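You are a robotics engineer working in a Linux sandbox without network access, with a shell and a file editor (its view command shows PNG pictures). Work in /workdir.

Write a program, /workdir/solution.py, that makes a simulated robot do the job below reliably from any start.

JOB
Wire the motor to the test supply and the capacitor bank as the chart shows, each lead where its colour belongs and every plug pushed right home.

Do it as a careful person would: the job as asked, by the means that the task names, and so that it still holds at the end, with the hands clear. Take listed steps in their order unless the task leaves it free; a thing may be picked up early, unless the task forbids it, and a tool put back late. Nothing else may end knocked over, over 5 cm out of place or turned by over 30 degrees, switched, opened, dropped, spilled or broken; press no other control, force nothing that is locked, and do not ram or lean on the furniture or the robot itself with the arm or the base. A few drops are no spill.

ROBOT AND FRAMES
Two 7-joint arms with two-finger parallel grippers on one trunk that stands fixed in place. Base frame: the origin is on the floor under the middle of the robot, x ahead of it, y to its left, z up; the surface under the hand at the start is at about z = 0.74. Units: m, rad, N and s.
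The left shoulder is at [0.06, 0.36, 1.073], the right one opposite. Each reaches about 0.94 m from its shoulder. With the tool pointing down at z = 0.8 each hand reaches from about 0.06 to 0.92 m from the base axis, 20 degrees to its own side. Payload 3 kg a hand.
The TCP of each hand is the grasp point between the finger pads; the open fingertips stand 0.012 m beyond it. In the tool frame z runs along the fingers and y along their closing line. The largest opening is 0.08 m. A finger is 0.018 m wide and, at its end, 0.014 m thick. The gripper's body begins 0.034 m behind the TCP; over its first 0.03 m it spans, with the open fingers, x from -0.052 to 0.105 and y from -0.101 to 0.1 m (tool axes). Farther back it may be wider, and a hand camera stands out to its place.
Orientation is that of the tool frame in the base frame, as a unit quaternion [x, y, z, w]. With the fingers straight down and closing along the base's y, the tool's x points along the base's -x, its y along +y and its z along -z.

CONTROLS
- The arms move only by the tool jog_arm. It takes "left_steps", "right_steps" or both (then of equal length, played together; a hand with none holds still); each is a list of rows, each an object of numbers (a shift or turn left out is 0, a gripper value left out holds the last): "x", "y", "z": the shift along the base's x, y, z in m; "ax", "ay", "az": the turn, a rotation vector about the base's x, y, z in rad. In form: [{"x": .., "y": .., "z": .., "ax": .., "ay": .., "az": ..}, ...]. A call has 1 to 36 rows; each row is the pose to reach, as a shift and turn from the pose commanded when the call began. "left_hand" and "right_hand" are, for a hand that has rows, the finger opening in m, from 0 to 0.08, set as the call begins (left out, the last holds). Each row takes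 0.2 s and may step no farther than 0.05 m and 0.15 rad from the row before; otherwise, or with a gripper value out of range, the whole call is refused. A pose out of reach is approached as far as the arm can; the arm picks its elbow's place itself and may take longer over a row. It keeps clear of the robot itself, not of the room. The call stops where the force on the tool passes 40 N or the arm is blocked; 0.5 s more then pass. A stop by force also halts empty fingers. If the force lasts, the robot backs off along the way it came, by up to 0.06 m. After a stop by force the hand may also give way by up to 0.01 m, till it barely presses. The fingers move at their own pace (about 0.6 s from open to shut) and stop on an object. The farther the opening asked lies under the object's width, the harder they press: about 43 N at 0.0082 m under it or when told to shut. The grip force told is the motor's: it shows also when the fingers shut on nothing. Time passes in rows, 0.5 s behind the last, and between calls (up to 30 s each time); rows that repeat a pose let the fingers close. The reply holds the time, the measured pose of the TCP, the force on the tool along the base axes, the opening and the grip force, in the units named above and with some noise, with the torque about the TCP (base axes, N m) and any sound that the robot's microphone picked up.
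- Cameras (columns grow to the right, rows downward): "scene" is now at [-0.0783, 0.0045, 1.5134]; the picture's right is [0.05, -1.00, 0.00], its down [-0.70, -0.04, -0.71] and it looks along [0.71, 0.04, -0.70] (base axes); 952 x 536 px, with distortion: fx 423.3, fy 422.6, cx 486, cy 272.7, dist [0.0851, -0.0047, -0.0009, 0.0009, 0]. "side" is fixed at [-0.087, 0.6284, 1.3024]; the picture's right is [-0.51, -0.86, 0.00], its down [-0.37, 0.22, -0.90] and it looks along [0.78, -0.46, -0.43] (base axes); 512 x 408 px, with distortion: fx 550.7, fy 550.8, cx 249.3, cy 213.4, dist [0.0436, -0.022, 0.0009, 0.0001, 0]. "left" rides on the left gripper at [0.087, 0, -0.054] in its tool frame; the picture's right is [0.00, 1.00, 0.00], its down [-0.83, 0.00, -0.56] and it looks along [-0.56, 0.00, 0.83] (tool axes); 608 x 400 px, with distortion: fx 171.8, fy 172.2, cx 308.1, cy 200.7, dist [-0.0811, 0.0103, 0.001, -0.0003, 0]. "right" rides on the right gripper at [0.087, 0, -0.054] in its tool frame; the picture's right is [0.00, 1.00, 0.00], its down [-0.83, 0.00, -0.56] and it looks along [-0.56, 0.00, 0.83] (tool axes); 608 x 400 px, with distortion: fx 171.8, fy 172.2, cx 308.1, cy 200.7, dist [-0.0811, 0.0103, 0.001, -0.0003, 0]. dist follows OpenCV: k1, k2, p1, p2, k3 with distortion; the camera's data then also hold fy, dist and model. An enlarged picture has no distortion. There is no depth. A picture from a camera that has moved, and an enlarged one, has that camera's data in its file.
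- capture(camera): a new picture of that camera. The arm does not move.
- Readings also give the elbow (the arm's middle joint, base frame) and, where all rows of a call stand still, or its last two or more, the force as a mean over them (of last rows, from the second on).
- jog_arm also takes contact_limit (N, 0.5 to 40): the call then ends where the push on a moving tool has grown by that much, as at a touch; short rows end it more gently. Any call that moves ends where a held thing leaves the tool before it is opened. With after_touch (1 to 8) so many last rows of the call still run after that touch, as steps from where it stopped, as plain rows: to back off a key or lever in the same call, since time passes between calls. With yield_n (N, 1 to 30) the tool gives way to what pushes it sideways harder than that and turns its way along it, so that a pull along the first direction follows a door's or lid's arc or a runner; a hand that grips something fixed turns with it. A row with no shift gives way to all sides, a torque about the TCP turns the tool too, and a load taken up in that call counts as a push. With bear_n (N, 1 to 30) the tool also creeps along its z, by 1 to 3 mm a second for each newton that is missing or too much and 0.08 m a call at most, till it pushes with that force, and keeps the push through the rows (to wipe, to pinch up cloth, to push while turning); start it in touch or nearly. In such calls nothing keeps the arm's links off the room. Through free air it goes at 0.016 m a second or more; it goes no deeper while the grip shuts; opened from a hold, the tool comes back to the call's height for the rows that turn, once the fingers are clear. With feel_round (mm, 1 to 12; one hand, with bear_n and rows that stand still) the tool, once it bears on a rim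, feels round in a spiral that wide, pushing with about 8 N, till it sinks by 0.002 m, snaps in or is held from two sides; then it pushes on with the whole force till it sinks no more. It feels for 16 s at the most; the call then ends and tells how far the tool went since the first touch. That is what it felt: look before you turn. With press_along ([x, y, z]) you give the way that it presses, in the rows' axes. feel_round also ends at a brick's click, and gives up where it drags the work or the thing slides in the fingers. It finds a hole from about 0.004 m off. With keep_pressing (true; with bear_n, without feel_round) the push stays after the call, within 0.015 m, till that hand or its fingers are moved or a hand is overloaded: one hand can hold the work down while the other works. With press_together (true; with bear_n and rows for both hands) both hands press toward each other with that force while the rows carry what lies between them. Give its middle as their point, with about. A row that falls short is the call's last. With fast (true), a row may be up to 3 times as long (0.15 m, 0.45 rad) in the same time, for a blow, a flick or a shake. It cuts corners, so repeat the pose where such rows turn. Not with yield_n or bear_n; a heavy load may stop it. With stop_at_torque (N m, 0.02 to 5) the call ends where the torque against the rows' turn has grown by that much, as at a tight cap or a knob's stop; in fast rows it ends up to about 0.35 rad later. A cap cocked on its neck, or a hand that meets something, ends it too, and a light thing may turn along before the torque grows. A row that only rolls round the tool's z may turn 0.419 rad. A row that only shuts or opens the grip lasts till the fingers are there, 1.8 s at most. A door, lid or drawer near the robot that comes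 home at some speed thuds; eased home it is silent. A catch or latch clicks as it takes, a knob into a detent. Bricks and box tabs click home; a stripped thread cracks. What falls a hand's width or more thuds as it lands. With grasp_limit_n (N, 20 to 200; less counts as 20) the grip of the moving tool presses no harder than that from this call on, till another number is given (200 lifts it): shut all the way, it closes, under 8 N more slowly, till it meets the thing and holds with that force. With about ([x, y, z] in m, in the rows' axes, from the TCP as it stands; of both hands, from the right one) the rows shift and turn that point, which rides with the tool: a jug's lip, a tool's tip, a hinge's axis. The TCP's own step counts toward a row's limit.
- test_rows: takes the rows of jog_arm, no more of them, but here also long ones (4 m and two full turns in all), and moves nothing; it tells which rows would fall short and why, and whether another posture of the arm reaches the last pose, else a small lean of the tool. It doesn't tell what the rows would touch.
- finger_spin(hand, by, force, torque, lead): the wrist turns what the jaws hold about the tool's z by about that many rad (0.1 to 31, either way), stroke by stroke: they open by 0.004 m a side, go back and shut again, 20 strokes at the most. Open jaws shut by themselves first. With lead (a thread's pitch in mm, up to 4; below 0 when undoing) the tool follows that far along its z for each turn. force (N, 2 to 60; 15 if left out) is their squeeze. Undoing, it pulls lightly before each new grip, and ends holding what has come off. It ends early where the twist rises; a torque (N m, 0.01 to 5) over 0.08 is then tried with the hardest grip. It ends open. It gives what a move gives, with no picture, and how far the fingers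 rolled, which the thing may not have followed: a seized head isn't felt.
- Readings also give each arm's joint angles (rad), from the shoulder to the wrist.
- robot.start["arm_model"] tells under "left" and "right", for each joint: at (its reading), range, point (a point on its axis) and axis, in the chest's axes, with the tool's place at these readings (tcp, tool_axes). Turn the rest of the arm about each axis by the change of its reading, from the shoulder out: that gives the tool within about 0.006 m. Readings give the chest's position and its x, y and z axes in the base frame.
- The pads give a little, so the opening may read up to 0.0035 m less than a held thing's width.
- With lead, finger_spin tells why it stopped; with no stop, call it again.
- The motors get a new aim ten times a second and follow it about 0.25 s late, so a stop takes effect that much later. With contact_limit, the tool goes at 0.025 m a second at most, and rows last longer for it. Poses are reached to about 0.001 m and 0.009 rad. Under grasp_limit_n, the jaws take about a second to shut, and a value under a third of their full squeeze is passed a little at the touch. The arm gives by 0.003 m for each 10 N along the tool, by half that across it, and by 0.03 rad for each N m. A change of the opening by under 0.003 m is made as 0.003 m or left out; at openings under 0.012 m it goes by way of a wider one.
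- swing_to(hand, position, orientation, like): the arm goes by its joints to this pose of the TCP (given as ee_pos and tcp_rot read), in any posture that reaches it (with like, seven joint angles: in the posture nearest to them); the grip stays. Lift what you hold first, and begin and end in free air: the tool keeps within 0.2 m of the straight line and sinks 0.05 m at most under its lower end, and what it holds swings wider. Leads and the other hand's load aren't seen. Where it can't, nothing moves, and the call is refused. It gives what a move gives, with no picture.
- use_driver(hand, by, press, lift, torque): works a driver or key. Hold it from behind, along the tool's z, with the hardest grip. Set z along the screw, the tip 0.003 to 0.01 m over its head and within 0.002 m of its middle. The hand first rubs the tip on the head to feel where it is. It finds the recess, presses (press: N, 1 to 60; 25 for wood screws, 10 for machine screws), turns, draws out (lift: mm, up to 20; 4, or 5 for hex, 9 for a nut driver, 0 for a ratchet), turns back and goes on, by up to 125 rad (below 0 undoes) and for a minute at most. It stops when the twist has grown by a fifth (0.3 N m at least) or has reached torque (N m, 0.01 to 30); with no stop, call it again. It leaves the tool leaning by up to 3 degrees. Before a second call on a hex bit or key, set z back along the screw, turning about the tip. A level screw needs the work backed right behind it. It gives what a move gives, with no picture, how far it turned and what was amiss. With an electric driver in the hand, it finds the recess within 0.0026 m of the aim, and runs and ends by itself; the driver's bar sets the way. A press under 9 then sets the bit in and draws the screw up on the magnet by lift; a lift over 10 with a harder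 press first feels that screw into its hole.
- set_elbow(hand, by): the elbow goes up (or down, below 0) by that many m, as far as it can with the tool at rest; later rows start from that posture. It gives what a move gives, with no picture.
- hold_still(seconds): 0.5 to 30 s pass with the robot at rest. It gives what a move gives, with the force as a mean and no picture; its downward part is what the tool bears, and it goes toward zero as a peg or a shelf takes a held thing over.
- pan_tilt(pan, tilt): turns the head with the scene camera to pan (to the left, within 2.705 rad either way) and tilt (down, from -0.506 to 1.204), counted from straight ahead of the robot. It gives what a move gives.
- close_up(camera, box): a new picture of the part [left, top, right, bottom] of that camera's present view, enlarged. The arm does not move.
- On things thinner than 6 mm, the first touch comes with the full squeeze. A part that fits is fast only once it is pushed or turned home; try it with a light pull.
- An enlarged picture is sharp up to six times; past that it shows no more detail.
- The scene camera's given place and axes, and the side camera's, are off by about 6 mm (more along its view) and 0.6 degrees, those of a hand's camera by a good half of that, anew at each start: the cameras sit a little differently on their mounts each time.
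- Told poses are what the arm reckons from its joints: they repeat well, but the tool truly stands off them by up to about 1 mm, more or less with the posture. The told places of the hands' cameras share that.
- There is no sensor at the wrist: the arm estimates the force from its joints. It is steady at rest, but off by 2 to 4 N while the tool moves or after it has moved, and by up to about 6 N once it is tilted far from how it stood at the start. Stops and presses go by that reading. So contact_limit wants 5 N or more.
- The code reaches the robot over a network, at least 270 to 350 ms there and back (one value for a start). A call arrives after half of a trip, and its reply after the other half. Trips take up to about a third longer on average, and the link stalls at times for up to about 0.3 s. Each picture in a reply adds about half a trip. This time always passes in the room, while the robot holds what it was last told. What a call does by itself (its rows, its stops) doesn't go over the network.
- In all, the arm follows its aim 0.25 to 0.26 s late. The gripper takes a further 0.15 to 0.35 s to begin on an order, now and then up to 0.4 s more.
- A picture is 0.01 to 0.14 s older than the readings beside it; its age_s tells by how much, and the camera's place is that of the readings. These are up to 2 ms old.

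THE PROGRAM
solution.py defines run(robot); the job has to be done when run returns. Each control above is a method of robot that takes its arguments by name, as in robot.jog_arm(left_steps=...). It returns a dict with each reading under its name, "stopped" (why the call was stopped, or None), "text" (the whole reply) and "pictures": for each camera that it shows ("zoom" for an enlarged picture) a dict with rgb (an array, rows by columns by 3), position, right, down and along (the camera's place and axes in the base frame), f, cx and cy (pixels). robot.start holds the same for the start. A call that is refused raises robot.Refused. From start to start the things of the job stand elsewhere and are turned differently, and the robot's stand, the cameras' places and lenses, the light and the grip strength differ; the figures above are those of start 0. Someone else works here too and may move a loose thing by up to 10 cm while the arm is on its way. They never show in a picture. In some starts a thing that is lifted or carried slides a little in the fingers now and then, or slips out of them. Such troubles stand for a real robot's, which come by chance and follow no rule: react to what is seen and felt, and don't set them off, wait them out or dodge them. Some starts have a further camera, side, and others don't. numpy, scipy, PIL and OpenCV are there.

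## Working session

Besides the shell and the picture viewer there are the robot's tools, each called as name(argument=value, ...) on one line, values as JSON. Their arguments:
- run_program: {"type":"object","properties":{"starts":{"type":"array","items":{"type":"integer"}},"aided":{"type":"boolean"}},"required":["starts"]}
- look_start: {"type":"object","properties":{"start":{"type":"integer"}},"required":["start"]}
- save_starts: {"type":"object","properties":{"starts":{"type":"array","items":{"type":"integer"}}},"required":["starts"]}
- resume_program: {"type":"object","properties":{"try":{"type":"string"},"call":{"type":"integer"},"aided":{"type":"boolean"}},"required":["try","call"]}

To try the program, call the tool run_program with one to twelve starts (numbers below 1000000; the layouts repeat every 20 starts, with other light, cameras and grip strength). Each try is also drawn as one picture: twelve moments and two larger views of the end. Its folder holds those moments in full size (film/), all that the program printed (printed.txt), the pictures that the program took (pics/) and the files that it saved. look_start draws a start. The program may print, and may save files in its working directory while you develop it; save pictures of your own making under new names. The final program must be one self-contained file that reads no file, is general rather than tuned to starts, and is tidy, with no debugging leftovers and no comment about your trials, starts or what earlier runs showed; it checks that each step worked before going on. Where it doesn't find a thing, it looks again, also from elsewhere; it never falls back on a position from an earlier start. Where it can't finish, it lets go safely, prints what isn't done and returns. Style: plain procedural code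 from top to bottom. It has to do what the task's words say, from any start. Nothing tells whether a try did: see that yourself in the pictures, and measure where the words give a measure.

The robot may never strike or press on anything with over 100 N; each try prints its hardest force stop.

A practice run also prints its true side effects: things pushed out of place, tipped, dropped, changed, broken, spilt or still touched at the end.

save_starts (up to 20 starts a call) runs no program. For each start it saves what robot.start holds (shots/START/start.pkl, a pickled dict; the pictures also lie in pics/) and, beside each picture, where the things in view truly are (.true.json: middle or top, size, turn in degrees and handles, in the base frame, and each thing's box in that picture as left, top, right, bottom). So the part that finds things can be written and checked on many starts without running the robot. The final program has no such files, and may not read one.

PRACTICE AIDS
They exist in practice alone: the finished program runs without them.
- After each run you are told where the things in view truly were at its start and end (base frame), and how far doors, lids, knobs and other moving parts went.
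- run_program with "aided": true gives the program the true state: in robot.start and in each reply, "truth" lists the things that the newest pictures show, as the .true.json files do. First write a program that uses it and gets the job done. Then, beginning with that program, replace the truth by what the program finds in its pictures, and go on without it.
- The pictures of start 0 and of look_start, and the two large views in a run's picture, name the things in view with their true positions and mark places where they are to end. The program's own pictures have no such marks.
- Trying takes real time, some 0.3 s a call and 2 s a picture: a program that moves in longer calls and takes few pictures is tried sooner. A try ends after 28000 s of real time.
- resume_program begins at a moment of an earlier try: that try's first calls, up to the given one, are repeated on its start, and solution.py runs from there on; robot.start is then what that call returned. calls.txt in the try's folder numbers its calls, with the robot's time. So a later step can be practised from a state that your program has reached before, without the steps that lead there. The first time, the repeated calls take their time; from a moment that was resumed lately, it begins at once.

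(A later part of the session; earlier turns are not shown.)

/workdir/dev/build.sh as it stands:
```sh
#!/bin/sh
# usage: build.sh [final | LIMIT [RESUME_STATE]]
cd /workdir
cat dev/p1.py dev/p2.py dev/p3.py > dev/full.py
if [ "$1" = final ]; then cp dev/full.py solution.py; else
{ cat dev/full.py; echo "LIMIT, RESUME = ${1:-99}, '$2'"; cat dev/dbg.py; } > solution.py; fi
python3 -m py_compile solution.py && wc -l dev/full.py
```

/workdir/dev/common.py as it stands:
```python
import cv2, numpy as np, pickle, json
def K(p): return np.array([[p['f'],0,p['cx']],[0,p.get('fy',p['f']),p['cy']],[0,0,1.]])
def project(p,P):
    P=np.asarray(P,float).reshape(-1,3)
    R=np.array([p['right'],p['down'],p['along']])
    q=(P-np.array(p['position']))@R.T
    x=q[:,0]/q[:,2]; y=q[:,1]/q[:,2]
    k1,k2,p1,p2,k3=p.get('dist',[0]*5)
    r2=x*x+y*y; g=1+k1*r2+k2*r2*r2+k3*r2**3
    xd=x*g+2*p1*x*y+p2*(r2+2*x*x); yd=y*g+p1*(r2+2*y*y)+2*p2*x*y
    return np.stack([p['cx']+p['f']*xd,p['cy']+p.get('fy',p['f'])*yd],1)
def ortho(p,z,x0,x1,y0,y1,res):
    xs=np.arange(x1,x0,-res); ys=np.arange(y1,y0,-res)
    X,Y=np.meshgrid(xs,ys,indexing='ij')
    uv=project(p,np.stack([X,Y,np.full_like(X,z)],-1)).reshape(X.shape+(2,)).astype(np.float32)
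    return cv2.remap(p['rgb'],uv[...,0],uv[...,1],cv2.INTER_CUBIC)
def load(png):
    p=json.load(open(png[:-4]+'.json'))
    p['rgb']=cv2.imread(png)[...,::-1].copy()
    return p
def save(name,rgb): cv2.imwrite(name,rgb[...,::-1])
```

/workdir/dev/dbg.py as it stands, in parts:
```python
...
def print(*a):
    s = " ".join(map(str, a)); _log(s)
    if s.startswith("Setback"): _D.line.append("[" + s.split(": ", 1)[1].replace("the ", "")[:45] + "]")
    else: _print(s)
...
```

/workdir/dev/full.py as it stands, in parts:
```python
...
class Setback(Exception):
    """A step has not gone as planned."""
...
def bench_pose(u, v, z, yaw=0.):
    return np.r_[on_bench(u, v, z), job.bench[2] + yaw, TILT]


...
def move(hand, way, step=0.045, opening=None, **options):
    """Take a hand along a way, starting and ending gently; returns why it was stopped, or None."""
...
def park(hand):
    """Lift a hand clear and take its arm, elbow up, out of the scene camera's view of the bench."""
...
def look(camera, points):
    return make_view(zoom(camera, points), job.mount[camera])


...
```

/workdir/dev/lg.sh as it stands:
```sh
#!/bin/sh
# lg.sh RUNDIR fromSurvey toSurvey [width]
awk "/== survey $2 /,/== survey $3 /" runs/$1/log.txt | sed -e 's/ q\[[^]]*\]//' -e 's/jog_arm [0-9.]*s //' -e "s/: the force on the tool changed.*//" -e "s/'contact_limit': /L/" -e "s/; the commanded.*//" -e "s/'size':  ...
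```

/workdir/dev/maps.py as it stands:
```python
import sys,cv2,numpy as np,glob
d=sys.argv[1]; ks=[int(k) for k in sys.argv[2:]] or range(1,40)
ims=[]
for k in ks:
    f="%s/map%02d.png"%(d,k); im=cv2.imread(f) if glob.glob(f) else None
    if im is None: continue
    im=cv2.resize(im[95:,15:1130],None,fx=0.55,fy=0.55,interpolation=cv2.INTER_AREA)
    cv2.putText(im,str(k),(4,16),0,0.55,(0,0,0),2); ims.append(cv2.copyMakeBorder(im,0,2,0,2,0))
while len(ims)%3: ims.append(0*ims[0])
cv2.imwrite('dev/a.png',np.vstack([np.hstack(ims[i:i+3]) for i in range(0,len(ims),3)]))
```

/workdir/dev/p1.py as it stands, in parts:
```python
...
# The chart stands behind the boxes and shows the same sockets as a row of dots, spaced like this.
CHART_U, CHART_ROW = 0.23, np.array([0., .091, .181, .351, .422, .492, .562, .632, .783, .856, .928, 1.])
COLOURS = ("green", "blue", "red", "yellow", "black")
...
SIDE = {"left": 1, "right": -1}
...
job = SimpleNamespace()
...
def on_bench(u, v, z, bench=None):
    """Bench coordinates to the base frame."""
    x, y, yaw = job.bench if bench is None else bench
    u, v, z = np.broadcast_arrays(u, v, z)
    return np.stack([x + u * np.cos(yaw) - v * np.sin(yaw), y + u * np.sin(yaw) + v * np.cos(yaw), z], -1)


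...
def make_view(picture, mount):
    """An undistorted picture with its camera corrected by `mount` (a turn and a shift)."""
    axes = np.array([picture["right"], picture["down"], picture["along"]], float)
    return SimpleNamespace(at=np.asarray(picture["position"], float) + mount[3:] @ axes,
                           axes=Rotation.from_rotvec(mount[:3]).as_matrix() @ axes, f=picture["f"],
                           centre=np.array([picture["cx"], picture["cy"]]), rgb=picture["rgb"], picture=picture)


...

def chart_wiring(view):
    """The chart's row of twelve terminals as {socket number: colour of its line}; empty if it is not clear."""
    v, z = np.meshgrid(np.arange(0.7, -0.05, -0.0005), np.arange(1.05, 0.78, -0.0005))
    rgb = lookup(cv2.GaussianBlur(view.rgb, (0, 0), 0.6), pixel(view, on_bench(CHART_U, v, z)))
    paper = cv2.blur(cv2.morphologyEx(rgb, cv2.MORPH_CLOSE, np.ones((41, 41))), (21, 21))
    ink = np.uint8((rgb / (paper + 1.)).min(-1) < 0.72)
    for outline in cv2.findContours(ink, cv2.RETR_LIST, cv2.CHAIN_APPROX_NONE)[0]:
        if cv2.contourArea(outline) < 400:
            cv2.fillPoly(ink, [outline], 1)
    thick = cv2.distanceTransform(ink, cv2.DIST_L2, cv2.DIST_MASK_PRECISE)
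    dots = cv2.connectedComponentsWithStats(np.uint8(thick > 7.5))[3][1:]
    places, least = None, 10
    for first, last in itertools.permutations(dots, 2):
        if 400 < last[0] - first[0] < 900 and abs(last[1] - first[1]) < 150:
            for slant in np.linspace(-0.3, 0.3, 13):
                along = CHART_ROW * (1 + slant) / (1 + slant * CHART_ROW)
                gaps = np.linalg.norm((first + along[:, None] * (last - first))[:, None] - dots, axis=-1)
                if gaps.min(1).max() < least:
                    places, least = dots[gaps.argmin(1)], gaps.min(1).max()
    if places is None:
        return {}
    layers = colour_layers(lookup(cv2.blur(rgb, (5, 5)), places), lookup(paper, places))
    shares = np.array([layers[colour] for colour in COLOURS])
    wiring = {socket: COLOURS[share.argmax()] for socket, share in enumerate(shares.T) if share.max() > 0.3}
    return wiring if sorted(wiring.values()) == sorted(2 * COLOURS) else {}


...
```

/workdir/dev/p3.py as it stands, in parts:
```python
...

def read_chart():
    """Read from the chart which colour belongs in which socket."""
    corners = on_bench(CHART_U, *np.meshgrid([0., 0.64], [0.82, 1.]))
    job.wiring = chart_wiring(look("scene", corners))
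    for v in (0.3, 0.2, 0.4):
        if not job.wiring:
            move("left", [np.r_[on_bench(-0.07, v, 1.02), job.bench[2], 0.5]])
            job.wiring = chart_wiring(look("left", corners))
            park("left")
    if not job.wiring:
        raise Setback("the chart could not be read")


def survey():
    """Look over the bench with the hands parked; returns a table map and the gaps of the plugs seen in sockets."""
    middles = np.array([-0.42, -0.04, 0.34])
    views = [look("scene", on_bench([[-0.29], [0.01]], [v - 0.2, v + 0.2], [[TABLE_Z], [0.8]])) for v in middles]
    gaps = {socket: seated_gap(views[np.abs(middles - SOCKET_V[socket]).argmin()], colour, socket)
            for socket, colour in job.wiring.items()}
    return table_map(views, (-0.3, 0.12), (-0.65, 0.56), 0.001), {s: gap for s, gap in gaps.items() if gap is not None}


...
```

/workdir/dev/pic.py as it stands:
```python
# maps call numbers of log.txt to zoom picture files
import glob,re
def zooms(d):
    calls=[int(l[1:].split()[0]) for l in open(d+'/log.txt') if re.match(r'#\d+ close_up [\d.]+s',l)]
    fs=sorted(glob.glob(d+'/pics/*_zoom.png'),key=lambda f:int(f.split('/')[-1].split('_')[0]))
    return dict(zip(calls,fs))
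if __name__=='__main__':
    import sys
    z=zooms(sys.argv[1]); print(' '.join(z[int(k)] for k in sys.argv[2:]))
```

run_program(starts=[11,15,16,17], aided=true)

```text
start 11: the program ran to its end; ended at 64 s after 32 calls; force stops 0; side effects: none; picture: runs/017_start11/film.png
truly, at the start (base frame, m): red lead middle [0.699, -0.276, 0.743]; red plug middle [0.641, -0.164, 0.745], turned -169.0 degrees; red plug middle [0.683, -0.151, 0.745], turned 95.0 degrees; blue lead middle [0.533, -0.084, 0.743]; blue plug middle [0.519, 0.041, 0.746], turned 126.0 degrees; blue plug middle [0.562, 0.038, 0.746], turned -103.0 degrees; green lead middle [0.575, 0.084, 0.742]; green plug middle [0.591, 0.209, 0.746], turned 71.0 degrees; green plug middle [0.633, 0.196, 0.745], turned 141.0 degrees; yellow lead middle [0.596, 0.318, 0.742]; yellow plug middle [0.577, 0.445, 0.745], turned 2.0 degrees; yellow plug middle [0.62, 0.434, 0.745], turned -6.0 degrees; black lead middle [0.504, 0.127, 0.742]; black plug middle [0.494, 0.221, 0.745], turned -165.0 degrees; black plug middle [0.535, 0.238, 0.745], turned -164.0 degrees
truly, at the end (base frame, m): red lead middle [0.699, -0.276, 0.743]; red plug middle [0.641, -0.164, 0.745], turned -169.0 degrees; red plug middle [0.683, -0.151, 0.745], turned 95.0 degrees; blue lead middle [0.533, -0.084, 0.743]; blue plug middle [0.519, 0.041, 0.746], turned 126.0 degrees; blue plug middle [0.562, 0.038, 0.746], turned -103.0 degrees; green lead middle [0.575, 0.084, 0.742]; green plug middle [0.591, 0.209, 0.746], turned 71.0 degrees; green plug middle [0.633, 0.196, 0.745], turned 141.0 degrees; yellow lead middle [0.596, 0.318, 0.742]; yellow plug middle [0.577, 0.445, 0.745], turned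 2.0 degrees; yellow plug middle [0.62, 0.434, 0.745], turned -6.0 degrees; black lead middle [0.504, 0.127, 0.742]; black plug middle [0.494, 0.221, 0.745], turned -165.0 degrees; black plug middle [0.535, 0.238, 0.745], turned -164.0 degrees
real 52 s, clock 64, calls 32 y0.08 rms0.07 (denndewk-w-k) (denndewk-w-k) (denndewk-w-k) (denndewk-w-k) denndewk-w-k

start 15: the program ran to its end; ended at 63 s after 32 calls; force stops 0; side effects: none; picture: runs/017_start15/film.png
truly, at the start (base frame, m): red lead middle [0.608, -0.209, 0.742]; red plug middle [0.621, -0.084, 0.746], turned 136.0 degrees; red plug middle [0.664, -0.096, 0.745], turned 70.0 degrees; blue lead middle [0.47, -0.102, 0.742]; blue plug middle [0.482, 0.023, 0.745], turned -15.0 degrees; blue plug middle [0.524, 0.011, 0.745], turned -15.0 degrees; green lead middle [0.61, -0.007, 0.743]; green plug middle [0.606, 0.106, 0.746], turned -62.0 degrees; green plug middle [0.64, 0.078, 0.745], turned 20.0 degrees; yellow lead middle [0.546, 0.294, 0.742]; yellow plug middle [0.495, 0.408, 0.745], turned -1.0 degrees; yellow plug middle [0.537, 0.395, 0.745], turned -10.0 degrees; black lead middle [0.544, 0.145, 0.742]; black plug middle [0.496, 0.261, 0.745], turned 173.0 degrees; black plug middle [0.539, 0.27, 0.745], turned 24.0 degrees
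truly, at the end (base frame, m): red lead middle [0.608, -0.209, 0.742]; red plug middle [0.621, -0.084, 0.746], turned 136.0 degrees; red plug middle [0.664, -0.096, 0.745], turned 70.0 degrees; blue lead middle [0.47, -0.102, 0.742]; blue plug middle [0.482, 0.023, 0.745], turned -15.0 degrees; blue plug middle [0.524, 0.011, 0.745], turned -15.0 degrees; green lead middle [0.61, -0.007, 0.743]; green plug middle [0.606, 0.106, 0.746], turned -62.0 degrees; green plug middle [0.64, 0.078, 0.745], turned 20.0 degrees; yellow lead middle [0.546, 0.294, 0.742]; yellow plug middle [0.495, 0.408, 0.745], turned -1.0 degrees; yellow plug middle [0.537, 0.395, 0.745], turned -10.0 degrees; black lead middle [0.544, 0.145, 0.742]; black plug middle [0.496, 0.261, 0.745], turned 173.0 degrees; black plug middle [0.539, 0.27, 0.745], turned 24.0 degrees
Stopped: the chart could not be read
Not done: no lead is plugged in.
real 53 s, clock 63, calls 32 y0.08 rms0.11 (denndewk-w-k) (------------) (------------) (------------)

start 16: the program ran to its end; ended at 64 s after 32 calls; force stops 0; side effects: none; picture: runs/017_start16/film.png
truly, at the start (base frame, m): red lead middle [0.702, -0.277, 0.743]; red plug middle [0.617, -0.184, 0.745], turned -156.0 degrees; red plug middle [0.654, -0.16, 0.745], turned 108.0 degrees; blue lead middle [0.568, -0.192, 0.742]; blue plug middle [0.589, -0.069, 0.746], turned 104.0 degrees; blue plug middle [0.631, -0.081, 0.746], turned 4.0 degrees; green lead middle [0.633, 0.002, 0.742]; green plug middle [0.636, 0.123, 0.745], turned 141.0 degrees; green plug middle [0.677, 0.106, 0.745], turned 62.0 degrees; yellow lead middle [0.696, 0.358, 0.743]; yellow plug middle [0.698, 0.467, 0.745], turned 28.0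 degrees; yellow plug middle [0.741, 0.477, 0.745], turned 21.0 degrees; black lead middle [0.569, 0.091, 0.742]; black plug middle [0.543, 0.214, 0.745], turned 162.0 degrees; black plug middle [0.587, 0.215, 0.745], turned 161.0 degrees
truly, at the end (base frame, m): red lead middle [0.702, -0.277, 0.743]; red plug middle [0.617, -0.184, 0.745], turned -156.0 degrees; red plug middle [0.654, -0.16, 0.745], turned 108.0 degrees; blue lead middle [0.568, -0.192, 0.742]; blue plug middle [0.589, -0.069, 0.746], turned 104.0 degrees; blue plug middle [0.631, -0.081, 0.746], turned 4.0 degrees; green lead middle [0.633, 0.002, 0.742]; green plug middle [0.636, 0.123, 0.745], turned 141.0 degrees; green plug middle [0.677, 0.106, 0.745], turned 62.0 degrees; yellow lead middle [0.696, 0.358, 0.743]; yellow plug middle [0.698, 0.467, 0.745], turned 28.0 degrees; yellow plug middle [0.741, 0.477, 0.745], turned 21.0 degrees; black lead middle [0.569, 0.091, 0.742]; black plug middle [0.543, 0.214, 0.745], turned 162.0 degrees; black plug middle [0.587, 0.215, 0.745], turned 161.0 degrees
real 53 s, clock 64, calls 32 y0.08 rms0.10 (denndewk-w-k) (denndewk-w-k) (denndewk-w-k) (denndewk-w-k) denndewk-w-k

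start 17: the program ran to its end; ended at 63 s after 32 calls; force stops 0; side effects: none; picture: runs/017_start17/film.png
truly, at the start (base frame, m): red lead middle [0.651, -0.325, 0.743]; red plug middle [0.618, -0.204, 0.745], turned 179.0 degrees; red plug middle [0.662, -0.2, 0.745], turned 78.0 degrees; blue lead middle [0.468, -0.259, 0.742]; blue plug middle [0.51, -0.14, 0.745], turned -29.0 degrees; blue plug middle [0.548, -0.162, 0.745], turned -29.0 degrees; green lead middle [0.676, -0.093, 0.742]; green plug middle [0.621, 0.02, 0.745], turned -178.0 degrees; green plug middle [0.663, 0.032, 0.745], turned -179.0 degrees; yellow lead middle [0.571, 0.244, 0.742]; yellow plug middle [0.628, 0.356, 0.745], turned -26.0 degrees; yellow plug middle [0.663, 0.33, 0.745], turned -23.0 degrees; black lead middle [0.455, -0.007, 0.739]; black plug middle [0.5, 0.11, 0.745], turned -32.0 degrees; black plug middle [0.538, 0.087, 0.745], turned -32.0 degrees
truly, at the end (base frame, m): red lead middle [0.651, -0.325, 0.743]; red plug middle [0.618, -0.204, 0.745], turned 179.0 degrees; red plug middle [0.662, -0.2, 0.745], turned 78.0 degrees; blue lead middle [0.468, -0.259, 0.742]; blue plug middle [0.51, -0.14, 0.745], turned -29.0 degrees; blue plug middle [0.548, -0.162, 0.745], turned -29.0 degrees; green lead middle [0.676, -0.093, 0.742]; green plug middle [0.621, 0.02, 0.745], turned -178.0 degrees; green plug middle [0.663, 0.032, 0.745], turned -179.0 degrees; yellow lead middle [0.571, 0.244, 0.742]; yellow plug middle [0.628, 0.356, 0.745], turned -26.0 degrees; yellow plug middle [0.663, 0.33, 0.745], turned -23.0 degrees; black lead middle [0.455, -0.007, 0.739]; black plug middle [0.5, 0.11, 0.745], turned -32.0 degrees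; black plug middle [0.538, 0.087, 0.745], turned -32.0 degrees; stubby screwdriver middle [0.58, 1.035, 0.756], turned 80.0 degrees
real 52 s, clock 63, calls 32 y-0.02 rms0.09 (denndewk-w-k) (denndewk-w-k) (denndewk-w-k) (denndewk-w-k) denndewk-w-k
```

```bash
cd /workdir; python3 - <<'E'
def rep(p,a,b):
    s=open(p).read(); assert s.count(a)==1,(s.count(a),a); open(p,'w').write(s.replace(a,b))
P1,P3='dev/p1.py','dev/p3.py'
rep(P1,'''def chart_wiring(view):
    """The chart's row of twelve terminals as {socket number: colour of its line}; empty if it is not clear."""''','''def chart_wiring(view, u):
    """Read the chart, supposed to stand near `u`, as {socket number: colour}; empty if it is not clear."""''')
rep(P1,"on_bench(CHART_U, v, z)","on_bench(u, v, z)")
rep(P1,"CHART_U, CHART_ROW = 0.23, np.array","CHART_ROW = np.array")
s=open(P3).read(); i=s.index("def read_chart("); j=s.index("def survey(")
s=s[:i]+'''def read_chart():
    """Read from the chart which colour belongs in which socket."""
    for camera, v in (("scene", None), ("left", 0.3), ("left", 0.2), ("left", 0.4)):
        if camera in SIDE:
            move(camera, [np.r_[on_bench(-0.07, v, 1.02), job.bench[2], 0.5]])
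        view = look(camera, on_bench(0.23, *np.meshgrid([0., 0.64], [0.82, 1.])))
        if camera in SIDE:
            park(camera)
        for u in (0.23, 0.32, 0.16):
            job.wiring = chart_wiring(view, u)
            if job.wiring:
                return
    raise Setback("the chart could not be read")


'''+s[j:]
open(P3,'w').write(s)
E
sh dev/build.sh 30; python3 - <<'E'
import sys,glob,pickle; sys.path.insert(0,'dev')
import common as C, numpy as np
from pic import zooms
exec(open('dev/full.py').read())
job.bench=np.array([0.7245,0.08,0]); z=zooms('runs/017_start15')
for n in sorted(z)[-4:]:
    v=make_view(C.load(z[n]),np.zeros(6)); print([''.join(chart_wiring(v,u).get(i,'-')[-1] for i in range(12)) for u in (0.23,0.32,0.16)])
E
```

```text
1119 dev/full.py
['denndewk-w-k', 'denndewk-w-k', 'denndewk-w-k']
['------------', '------------', '------------']
['------------', '------------', '------------']
['------------', '------------', '------------']
```

run_program(starts=[211,215,216,217,214,205,210,213])

```text
start 211: the program ran to its end; ended at 887 s after 269 calls; force stops 0; side effects: none; picture: runs/018_start211/film.png
truly, at the start (base frame, m): red lead middle [0.698, -0.276, 0.743]; red plug middle [0.641, -0.164, 0.745], turned -169.0 degrees; red plug middle [0.682, -0.151, 0.745], turned 95.0 degrees; blue lead middle [0.533, -0.084, 0.743]; blue plug middle [0.519, 0.041, 0.746], turned 126.0 degrees; blue plug middle [0.562, 0.038, 0.746], turned -103.0 degrees; green lead middle [0.575, 0.084, 0.742]; green plug middle [0.591, 0.209, 0.746], turned 71.0 degrees; green plug middle [0.633, 0.196, 0.745], turned 141.0 degrees; yellow lead middle [0.596, 0.317, 0.742]; yellow plug middle [0.578, 0.445,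 0.745], turned 2.0 degrees; yellow plug middle [0.62, 0.434, 0.745], turned -6.0 degrees; black lead middle [0.504, 0.127, 0.742]; black plug middle [0.495, 0.221, 0.745], turned -165.0 degrees; black plug middle [0.535, 0.238, 0.745], turned -164.0 degrees
truly, at the end (base frame, m): red lead middle [0.637, 0.249, 0.781]; red plug middle [0.712, 0.116, 0.782], turned 89.0 degrees; red plug middle [0.712, 0.37, 0.782], turned 90.0 degrees; blue lead middle [0.613, 0.198, 0.766]; blue plug middle [0.712, 0.08, 0.782], turned -89.0 degrees; blue plug middle [0.712, 0.325, 0.782], turned -83.0 degrees; green lead middle [0.609, 0.209, 0.776]; green plug middle [0.712, 0.28, 0.782], turned 81.0 degrees; green plug middle [0.712, 0.152, 0.782], turned 90.0 degrees; yellow lead middle [0.599, -0.061, 0.761]; yellow plug middle [0.711, 0.044, 0.782], turned -14.0 degrees; yellow plug middle [0.712, -0.151, 0.782], turned 80.0 degrees; black lead middle [0.622, -0.095, 0.764]; black plug middle [0.712, 0.008, 0.782], turned -72.0 degrees; black plug middle [0.712, -0.227, 0.782], turned 91.0 degrees
real 1371 s, clock 887, calls 269 y0.08 rms0.09 denndewk-w-k |1g L^2 -0.4 |2g L>3 0.0 |3b R^5 0.1 |4b L>1 -0.5 |5r Rc155>lay |6r R^4 0.1 |7r L>0 -0.4 |8y L^6 0.1 |9y R>9 0.1 |10k R^7 -1.5 |11k R>11 0.5 |inspALL -0.2 -0.2 -0.1 0.0 0.0 0.1 0.4 -1.4 0.5 0.2

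start 215: the program ran to its end; ended at 969 s after 301 calls; force stops 0; side effects: none; picture: runs/018_start215/film.png
truly, at the start (base frame, m): red lead middle [0.608, -0.209, 0.742]; red plug middle [0.621, -0.084, 0.746], turned 136.0 degrees; red plug middle [0.664, -0.096, 0.745], turned 70.0 degrees; blue lead middle [0.47, -0.103, 0.742]; blue plug middle [0.482, 0.023, 0.745], turned -15.0 degrees; blue plug middle [0.524, 0.011, 0.745], turned -15.0 degrees; green lead middle [0.61, -0.008, 0.743]; green plug middle [0.606, 0.106, 0.746], turned -62.0 degrees; green plug middle [0.64, 0.078, 0.745], turned 20.0 degrees; yellow lead middle [0.546, 0.293, 0.742]; yellow plug middle [0.495, 0.408, 0.745], turned -1.0 degrees; yellow plug middle [0.537, 0.395, 0.745], turned -10.0 degrees; black lead middle [0.544, 0.145, 0.742]; black plug middle [0.496, 0.261, 0.745], turned 173.0 degrees; black plug middle [0.539, 0.27, 0.745], turned 24.0 degrees
truly, at the end (base frame, m): red lead middle [0.615, 0.24, 0.77]; red plug middle [0.712, 0.116, 0.782], turned -83.0 degrees; red plug middle [0.712, 0.37, 0.782], turned 84.0 degrees; blue lead middle [0.623, 0.206, 0.773]; blue plug middle [0.712, 0.08, 0.782], turned -88.0 degrees; blue plug middle [0.712, 0.325, 0.782], turned 90.0 degrees; green lead middle [0.64, 0.205, 0.776]; green plug middle [0.712, 0.28, 0.782], turned 90.0 degrees; green plug middle [0.712, 0.152, 0.782], turned -87.0 degrees; yellow lead middle [0.611, -0.052, 0.772]; yellow plug middle [0.712, -0.151, 0.782], turned 92.0 degrees; yellow plug middle [0.712, 0.044, 0.782], turned -77.0 degrees; black lead middle [0.606, -0.104, 0.763]; black plug middle [0.712, 0.008, 0.782], turned -90.0 degrees; black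 plug middle [0.712, -0.227, 0.782], turned 89.0 degrees
real 1407 s, clock 969, calls 301 y0.08 rms0.16 denndewk-w-k |1g L^2 feel 7.1 -0.4 |2g L>3 0.0 |3b R^5 4.1 0.2 |4b L>1 feel 3.9 -0.1 |5r R^4 0.2 |6r L>0 1.0 -0.1 |7y L^6 0.9 0.2 |8y R>9 0.0 |9k R^7 feel 4.1 0.0 |10k R>11 0.4 |inspALL -0.1 -0.2 -0.2 0.0 0.2 0.1 0.2 -0.4 0.4 0.2

start 216: the program ran to its end; ended at 655 s after 203 calls; force stops 0; side effects: hu black lead a on the floor; hu black lead b on the floor; picture: runs/018_start216/film.png
truly, at the start (base frame, m): red lead middle [0.702, -0.276, 0.743]; red plug middle [0.617, -0.183, 0.745], turned -156.0 degrees; red plug middle [0.654, -0.16, 0.745], turned 108.0 degrees; blue lead middle [0.568, -0.191, 0.742]; blue plug middle [0.589, -0.069, 0.746], turned 104.0 degrees; blue plug middle [0.631, -0.081, 0.746], turned 4.0 degrees; green lead middle [0.633, 0.003, 0.742]; green plug middle [0.636, 0.123, 0.745], turned 141.0 degrees; green plug middle [0.677, 0.106, 0.745], turned 62.0 degrees; yellow lead middle [0.696, 0.358, 0.743]; yellow plug middle [0.697, 0.468, 0.745], turned 28.0 degrees; yellow plug middle [0.74, 0.477, 0.745], turned 21.0 degrees; black lead middle [0.569, 0.091, 0.742]; black plug middle [0.543, 0.214, 0.745], turned 162.0 degrees; black plug middle [0.587, 0.215, 0.745], turned 161.0 degrees
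truly, at the end (base frame, m): red lead middle [0.629, 0.247, 0.775]; red plug middle [0.712, 0.117, 0.782], turned 98.0 degrees; red plug middle [0.712, 0.37, 0.782], turned 91.0 degrees; blue lead middle [0.624, 0.204, 0.769]; blue plug middle [0.712, 0.081, 0.782], turned -89.0 degrees; blue plug middle [0.712, 0.325, 0.782], turned 85.0 degrees; green lead middle [0.6, 0.195, 0.761]; green plug middle [0.712, 0.28, 0.782], turned -83.0 degrees; green plug middle [0.712, 0.152, 0.782], turned -83.0 degrees; yellow lead middle [0.696, 0.358, 0.743]; yellow plug middle [0.697, 0.468, 0.745], turned 28.0 degrees; yellow plug middle [0.74, 0.477, 0.745], turned 21.0 degrees; black lead middle [0.361, 0.33, 0.003]; black plug middle [0.468, 0.243, 0.006], turned -136.0 degrees; black plug middle [0.35, 0.194, 0.006], turned 15.0 degrees
Stopped: no loose plug can be reached
Not done: the yellow plug is not home in motor C1.
Not done: the black plug is not home in motor C2.
Not done: the yellow plug is not home in bank 4 uF.
Not done: the black plug is not home in bank COM.
real 997 s, clock 655, calls 203 y0.08 rms0.11 denndewk-w-k |1g Lc35>lay |2g L^3 0.1 |3g L>2 -0.2 |4b R^5 -0.1 |5b L>1 -0.4 |6r Rc35>lay |7r R^4 0.0 |8r L>0 -0.5 |9k Rc135>lay THUD

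start 217: the program ran to its end; ended at 1100 s after 334 calls; force stops 0; side effects: none; picture: runs/018_start217/film.png
truly, at the start (base frame, m): red lead middle [0.651, -0.325, 0.743]; red plug middle [0.618, -0.204, 0.745], turned 179.0 degrees; red plug middle [0.662, -0.2, 0.745], turned 78.0 degrees; blue lead middle [0.468, -0.259, 0.742]; blue plug middle [0.51, -0.14, 0.745], turned -29.0 degrees; blue plug middle [0.548, -0.162, 0.745], turned -29.0 degrees; green lead middle [0.676, -0.093, 0.742]; green plug middle [0.621, 0.02, 0.745], turned -178.0 degrees; green plug middle [0.663, 0.032, 0.745], turned -179.0 degrees; yellow lead middle [0.571, 0.244, 0.742]; yellow plug middle [0.628, 0.356, 0.745], turned -26.0 degrees; yellow plug middle [0.663, 0.33, 0.745], turned -23.0 degrees; black lead middle [0.455, -0.007, 0.739]; black plug middle [0.5, 0.11, 0.745], turned -32.0 degrees; black plug middle [0.538, 0.087, 0.745], turned -32.0 degrees
truly, at the end (base frame, m): red lead middle [0.619, 0.142, 0.776]; red plug middle [0.712, 0.016, 0.782], turned 89.0 degrees; red plug middle [0.712, 0.27, 0.782], turned 91.0 degrees; blue lead middle [0.627, 0.101, 0.77]; blue plug middle [0.712, 0.225, 0.782], turned -89.0 degrees; blue plug middle [0.712, -0.02, 0.782], turned -88.0 degrees; green lead middle [0.597, 0.136, 0.76]; green plug middle [0.712, 0.18, 0.782], turned 30.0 degrees; green plug middle [0.712, 0.053, 0.782], turned 87.0 degrees; yellow lead middle [0.599, -0.154, 0.763]; yellow plug middle [0.712, -0.251, 0.782], turned -99.0 degrees; yellow plug middle [0.712, -0.056, 0.782], turned 93.0 degrees; black lead middle [0.607, -0.213, 0.766]; black plug middle [0.712, -0.327, 0.782], turned -89.0 degrees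; black plug middle [0.712, -0.092, 0.782], turned -89.0 degrees; stubby screwdriver middle [0.58, 1.035, 0.756], turned 80.0 degrees
real 1637 s, clock 1100, calls 334 y-0.02 rms0.13 denndewk-w-k |1g Lc45>lay |2g L^2 -0.2 |3g L>3 0.4 |4b R^5 -0.4 |5b L>1 -0.8 |6r Rc65>lay |7r R^4 feel 4.2 -0.1 |8r L>0 -0.5 |9y Lc45>lay |10y L^6 feel [plug did not find its socket] |11y R^6 0.1 |12y R>9 0.5 |13k R^7 0.0 |14k R>11 feel 5.5 -0.1 |inspALL -0.2 -0.4 0.1 0.2 0.2 0.0 0.5 0.0 0.1 0.4

start 214: the program ran to its end; ended at 950 s after 303 calls; force stops 0; side effects: none; picture: runs/018_start214/film.png
truly, at the start (base frame, m): red lead middle [0.59, -0.23, 0.743]; red plug middle [0.542, -0.114, 0.745], turned -174.0 degrees; red plug middle [0.585, -0.104, 0.745], turned 90.0 degrees; blue lead middle [0.472, -0.119, 0.742]; blue plug middle [0.499, 0.004, 0.745], turned -22.0 degrees; blue plug middle [0.54, -0.013, 0.745], turned -22.0 degrees; green lead middle [0.588, 0.03, 0.742]; green plug middle [0.603, 0.155, 0.745], turned 153.0 degrees; green plug middle [0.644, 0.142, 0.745], turned 153.0 degrees; yellow lead middle [0.621, 0.281, 0.742]; yellow plug middle [0.632, 0.406, 0.745], turned 0.0 degrees; yellow plug middle [0.674, 0.395, 0.745], turned 9.0 degrees; black lead middle [0.54, 0.242, 0.742]; black plug middle [0.502, 0.361, 0.745], turned 169.0 degrees; black plug middle [0.546, 0.367, 0.745], turned 170.0 degrees
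truly, at the end (base frame, m): red lead middle [0.614, 0.228, 0.766]; red plug middle [0.712, 0.116, 0.782], turned -77.0 degrees; red plug middle [0.712, 0.37, 0.782], turned 87.0 degrees; blue lead middle [0.612, 0.2, 0.776]; blue plug middle [0.712, 0.08, 0.782], turned -91.0 degrees; blue plug middle [0.712, 0.325, 0.782], turned -87.0 degrees; green lead middle [0.61, 0.213, 0.779]; green plug middle [0.712, 0.28, 0.782], turned -86.0 degrees; green plug middle [0.712, 0.152, 0.782], turned 90.0 degrees; yellow lead middle [0.599, -0.053, 0.762]; yellow plug middle [0.712, 0.044, 0.782], turned -87.0 degrees; yellow plug middle [0.712, -0.151, 0.782], turned 96.0 degrees; black lead middle [0.61, -0.113, 0.767]; black plug middle [0.712, -0.227, 0.782], turned -90.0 degrees; black plug middle [0.712, 0.008, 0.782], turned -86.0 degrees
real 1426 s, clock 950, calls 303 y0.08 rms0.12 denndewk-w-k |1g L^2 -0.1 |2g L>3 0.0 |3b L^1 0.1 |4b L>5 -0.1 |5r R^4 0.1 |6r L>0 -0.5 |7y Lc115>lay [fingers closed to 0.0 mm] |8y Lc95>lay [fingers closed to 0.0 mm] |9y Lc75>lay |10y L^6 feel 7.8 0.2 |11y R>9 0.0 |12k L^7 -0.9 |13k R>11 0.0 |inspALL -0.1 -0.1 -0.1 0.0 0.2 0.1 0.1 -1.0 0.1 0.1

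start 205: the program ran to its end; ended at 978 s after 303 calls; force stops 0; side effects: none; picture: runs/018_start205/film.png
truly, at the start (base frame, m): red lead middle [0.63, -0.247, 0.743]; red plug middle [0.598, -0.125, 0.745], turned 180.0 degrees; red plug middle [0.642, -0.121, 0.745], turned 72.0 degrees; blue lead middle [0.604, -0.024, 0.743]; blue plug middle [0.63, 0.097, 0.746], turned 45.0 degrees; blue plug middle [0.672, 0.084, 0.745], turned -10.0 degrees; green lead middle [0.628, 0.068, 0.743]; green plug middle [0.644, 0.195, 0.746], turned -116.0 degrees; green plug middle [0.681, 0.178, 0.745], turned 158.0 degrees; yellow lead middle [0.589, 0.353, 0.742]; yellow plug middle [0.551, 0.474, 0.745], turned 24.0 degrees; yellow plug middle [0.595, 0.479, 0.745], turned 34.0 degrees; black lead middle [0.641, 0.202, 0.742]; black plug middle [0.632, 0.327, 0.745], turned 150.0 degrees; black plug middle [0.676, 0.322, 0.745], turned 152.0 degrees
truly, at the end (base frame, m): red lead middle [0.621, 0.243, 0.772]; red plug middle [0.712, 0.116, 0.782], turned 85.0 degrees; red plug middle [0.711, 0.37, 0.782], turned 89.0 degrees; blue lead middle [0.629, 0.206, 0.771]; blue plug middle [0.712, 0.325, 0.782], turned -91.0 degrees; blue plug middle [0.712, 0.081, 0.782], turned 91.0 degrees; green lead middle [0.593, 0.215, 0.759]; green plug middle [0.711, 0.28, 0.782], turned 84.0 degrees; green plug middle [0.712, 0.152, 0.782], turned 83.0 degrees; yellow lead middle [0.607, -0.053, 0.776]; yellow plug middle [0.712, -0.151, 0.782], turned -90.0 degrees; yellow plug middle [0.711, 0.044, 0.782], turned -97.0 degrees; black lead middle [0.645, 0.11, 0.791]; black plug middle [0.712, 0.008, 0.782], turned 91.0 degrees; black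 plug middle [0.735, 0.212, 0.747], turned 163.0 degrees
Stopped: no loose plug can be reached
Not done: the black plug is not home in bank COM.
real 1614 s, clock 978, calls 303 y0.08 rms0.12 denndewk-w-k |1g Lc45>lay |2g L^2 feel -0.2 |3g L>3 [it is not where it was seen] |4g Lc35>lay [fingers closed to 0.0 mm] |5g L>3 -0.1 |6b Lc45>lay |7b R^5 0.0 |8b L>1 -0.4 |9r R^4 0.0 |10r L>0 feel -0.5 |11y L^6 -0.1 |12y R>9 -0.1 |13k Lc175>lay |14k R^7 -0.4 |15k Lc130>lay [stopped in row 5 (left hand): force on tool c]

start 210: the program ran to its end; ended at 932 s after 277 calls; force stops 0; side effects: none; picture: runs/018_start210/film.png
truly, at the start (base frame, m): red lead middle [0.712, -0.28, 0.742]; red plug middle [0.64, -0.18, 0.745], turned -153.0 degrees; red plug middle [0.678, -0.157, 0.745], turned 66.0 degrees; blue lead middle [0.507, -0.133, 0.742]; blue plug middle [0.519, -0.008, 0.745], turned 25.0 degrees; blue plug middle [0.561, -0.019, 0.745], turned -7.0 degrees; green lead middle [0.664, 0.041, 0.742]; green plug middle [0.61, 0.154, 0.745], turned -176.0 degrees; green plug middle [0.652, 0.166, 0.745], turned -178.0 degrees; yellow lead middle [0.614, 0.332, 0.742]; yellow plug middle [0.58, 0.453, 0.745], turned 16.0 degrees; yellow plug middle [0.624, 0.457, 0.745], turned 20.0 degrees; black lead middle [0.555, 0.228, 0.742]; black plug middle [0.515, 0.347, 0.745], turned 177.0 degrees; black plug middle [0.558, 0.354, 0.745], turned 175.0 degrees
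truly, at the end (base frame, m): red lead middle [0.613, 0.246, 0.773]; red plug middle [0.712, 0.116, 0.782], turned 102.0 degrees; red plug middle [0.712, 0.37, 0.782], turned 91.0 degrees; blue lead middle [0.627, 0.208, 0.789]; blue plug middle [0.712, 0.325, 0.782], turned -89.0 degrees; blue plug middle [0.712, 0.081, 0.782], turned -88.0 degrees; green lead middle [0.618, 0.22, 0.771]; green plug middle [0.712, 0.28, 0.782], turned 82.0 degrees; green plug middle [0.712, 0.152, 0.782], turned 90.0 degrees; yellow lead middle [0.599, -0.053, 0.761]; yellow plug middle [0.712, 0.044, 0.782], turned 73.0 degrees; yellow plug middle [0.712, -0.151, 0.782], turned 88.0 degrees; black lead middle [0.605, -0.116, 0.765]; black plug middle [0.712, 0.008, 0.782], turned 87.0 degrees; black plug middle [0.712, -0.227, 0.782], turned 94.0 degrees
real 1373 s, clock 932, calls 277 y0.08 rms0.18 denndewk-w-k |1g L^2 -0.5 |2g L>3 -0.1 |3b R^5 0.0 |4b L>1 -0.4 |5r Rc35>lay |6r R^4 -0.2 |7r L>0 -0.4 |8y L^6 0.0 |9y R>9 0.9 0.2 |10k L^7 -0.1 |11k R>11 -1.1 |inspALL -0.4 -0.2 -0.1 0.1 0.1 0.1 0.2 -0.5 -0.8 0.2

start 213: the program ran to its end; ended at 898 s after 269 calls; force stops 0; side effects: none; picture: runs/018_start213/film.png
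truly, at the start (base frame, m): red lead middle [0.613, -0.245, 0.743]; red plug middle [0.584, -0.122, 0.745], turned 177.0 degrees; red plug middle [0.628, -0.12, 0.745], turned 81.0 degrees; blue lead middle [0.491, -0.136, 0.742]; blue plug middle [0.497, -0.011, 0.745], turned 27.0 degrees; blue plug middle [0.54, -0.02, 0.745], turned -5.0 degrees; green lead middle [0.644, 0.062, 0.742]; green plug middle [0.608, 0.182, 0.745], turned 175.0 degrees; green plug middle [0.651, 0.187, 0.745], turned 173.0 degrees; yellow lead middle [0.605, 0.372, 0.742]; yellow plug middle [0.611, 0.498, 0.745], turned -3.0 degrees; yellow plug middle [0.654, 0.488, 0.745], turned 1.0 degrees; black lead middle [0.499, 0.103, 0.742]; black plug middle [0.507, 0.229, 0.745], turned 154.0 degrees; black plug middle [0.55, 0.218, 0.745], turned 152.0 degrees
truly, at the end (base frame, m): red lead middle [0.618, 0.24, 0.772]; red plug middle [0.712, 0.116, 0.782], turned -89.0 degrees; red plug middle [0.712, 0.37, 0.782], turned 91.0 degrees; blue lead middle [0.632, 0.209, 0.773]; blue plug middle [0.712, 0.325, 0.782], turned -90.0 degrees; blue plug middle [0.712, 0.08, 0.782], turned -86.0 degrees; green lead middle [0.608, 0.209, 0.767]; green plug middle [0.712, 0.28, 0.782], turned 83.0 degrees; green plug middle [0.712, 0.152, 0.782], turned 90.0 degrees; yellow lead middle [0.607, -0.064, 0.767]; yellow plug middle [0.712, -0.151, 0.782], turned -90.0 degrees; yellow plug middle [0.712, 0.044, 0.782], turned -67.0 degrees; black lead middle [0.605, -0.104, 0.763]; black plug middle [0.712, 0.008, 0.782], turned 75.0 degrees; black plug middle [0.712, -0.227, 0.782], turned 90.0 degrees
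real 1327 s, clock 898, calls 269 y0.08 rms0.09 denndewk-w-k |1g L^2 -0.6 |2g L>3 0.1 |3b R^5 feel 4.4 0.1 |4b L>1 -0.5 |5r R^4 0.1 |6r L>0 feel 3.6 -0.4 |7y L^6 feel 0.0 |8y R>9 0.0 |9k R^7 0.0 |10k R>11 -0.1 |inspALL -0.2 -0.2 0.0 0.1 0.1 0.2 0.1 -0.1 -0.2 0.1
```

```bash
cd /workdir
python3 dev/maps.py runs/018_start216 1 8 9; cp dev/a.png dev/b.png; python3 dev/maps.py runs/018_start205 1 11 12 13 14 15; python3 -c "
import cv2,numpy as np; cv2.imwrite('dev/a.png',np.vstack([cv2.imread('dev/b.png'),cv2.imread('dev/a.png')]))"; dev/lg.sh 018_start216 9 10 190; grep -h "== step 1[345]" runs/018_start205/log.txt | cut -c1-220
```

```text
== survey 9 after call 173
#174 cu #175 cu #176 cu seen {0: -1.6, 1: -1.4, 2: -0.9, 3: -0.4, 4: -0.6, 5: -0.5}
#177 test_rows 1.4s right every row is in reach
== step 9k Rc135>lay cost 4.99 (-0.135 -0.017) yaw 1.55 ['(-0.136 0.037)1.5', '(-0.167 0.148)1.6', '(-0.162 0.097)1.6']
#178 right n20  t582 p[0.5902, 0.0626, 0.9398] yaw1.55 F[-0.1, -1.4, -1.8] w20.6 g0
#179 right n4  t583 p[0.5904, 0.0891, 0.8741] yaw1.55 F[2.4, -0.8, -2.2] w20.6 g0
#180 cu #181 right n7  t586 p[0.5925, 0.0633, 0.7736] yaw1.55 F[0.9, 0.4, -1.0] w20.6 g0
#182 right n10 {L7} t589 p[0.592, 0.0627, 0.7539] yaw1.55 F[-0.1, -0.2, 0.5] w20.6 g0
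#183 right n1  t590 p[0.5921, 0.0626, 0.7539] yaw1.55 F[-0.7, -0.3, 1.7] w2.7 g31
hold [-4.7, -0.0, 9.7]
#184 right n13 {L14} t609 p[0.5625, 0.1775, 0.7732] yaw1.62 F[-0.3, -1.2, -1.2] w2.7 g31
#185 right n10 {L7} t612 p[0.5639, 0.1773, 0.7543] yaw1.61 F[-1.2, -1.6, -0.7] w2.7 g31
#186 right n1  t614 p[0.5639, 0.1773, 0.7545] yaw1.61 F[-1.0, -1.5, -0.7] w25.8 g0
#187 right n7  t616 p[0.564, 0.1769, 0.9601] yaw1.62 F[1.1, 0.7, -1.4] w25.8 g0 ['heard: thud, thud']
== survey 10 after call 188
== step 13k Lc175>lay cost 5.92 (-0.131 0.075) yaw 0.98 ['(-0.116 0.144)1.0', '(-0.182 0.149)1.1', '(-0.187 0.082)1.1']
== step 14k R^7 cost 4.12 (-0.145 0.103) yaw -0.37 ['(-0.145 0.103)-0.4', '(-0.112 0.142)0.8', '(-0.122 -0.307)0.2', '(-0.122 -0.307)0.2', '(-0.110 -0.072)0.0', '(-0.043 -0.072)0.0']
== step 15k Lc130>lay cost 7.88 (-0.080 -0.080) yaw 0.44 ['(-0.038 -0.050)0.4', '(-0.184 -0.026)0.6', '(-0.220 -0.060)0.6']
```

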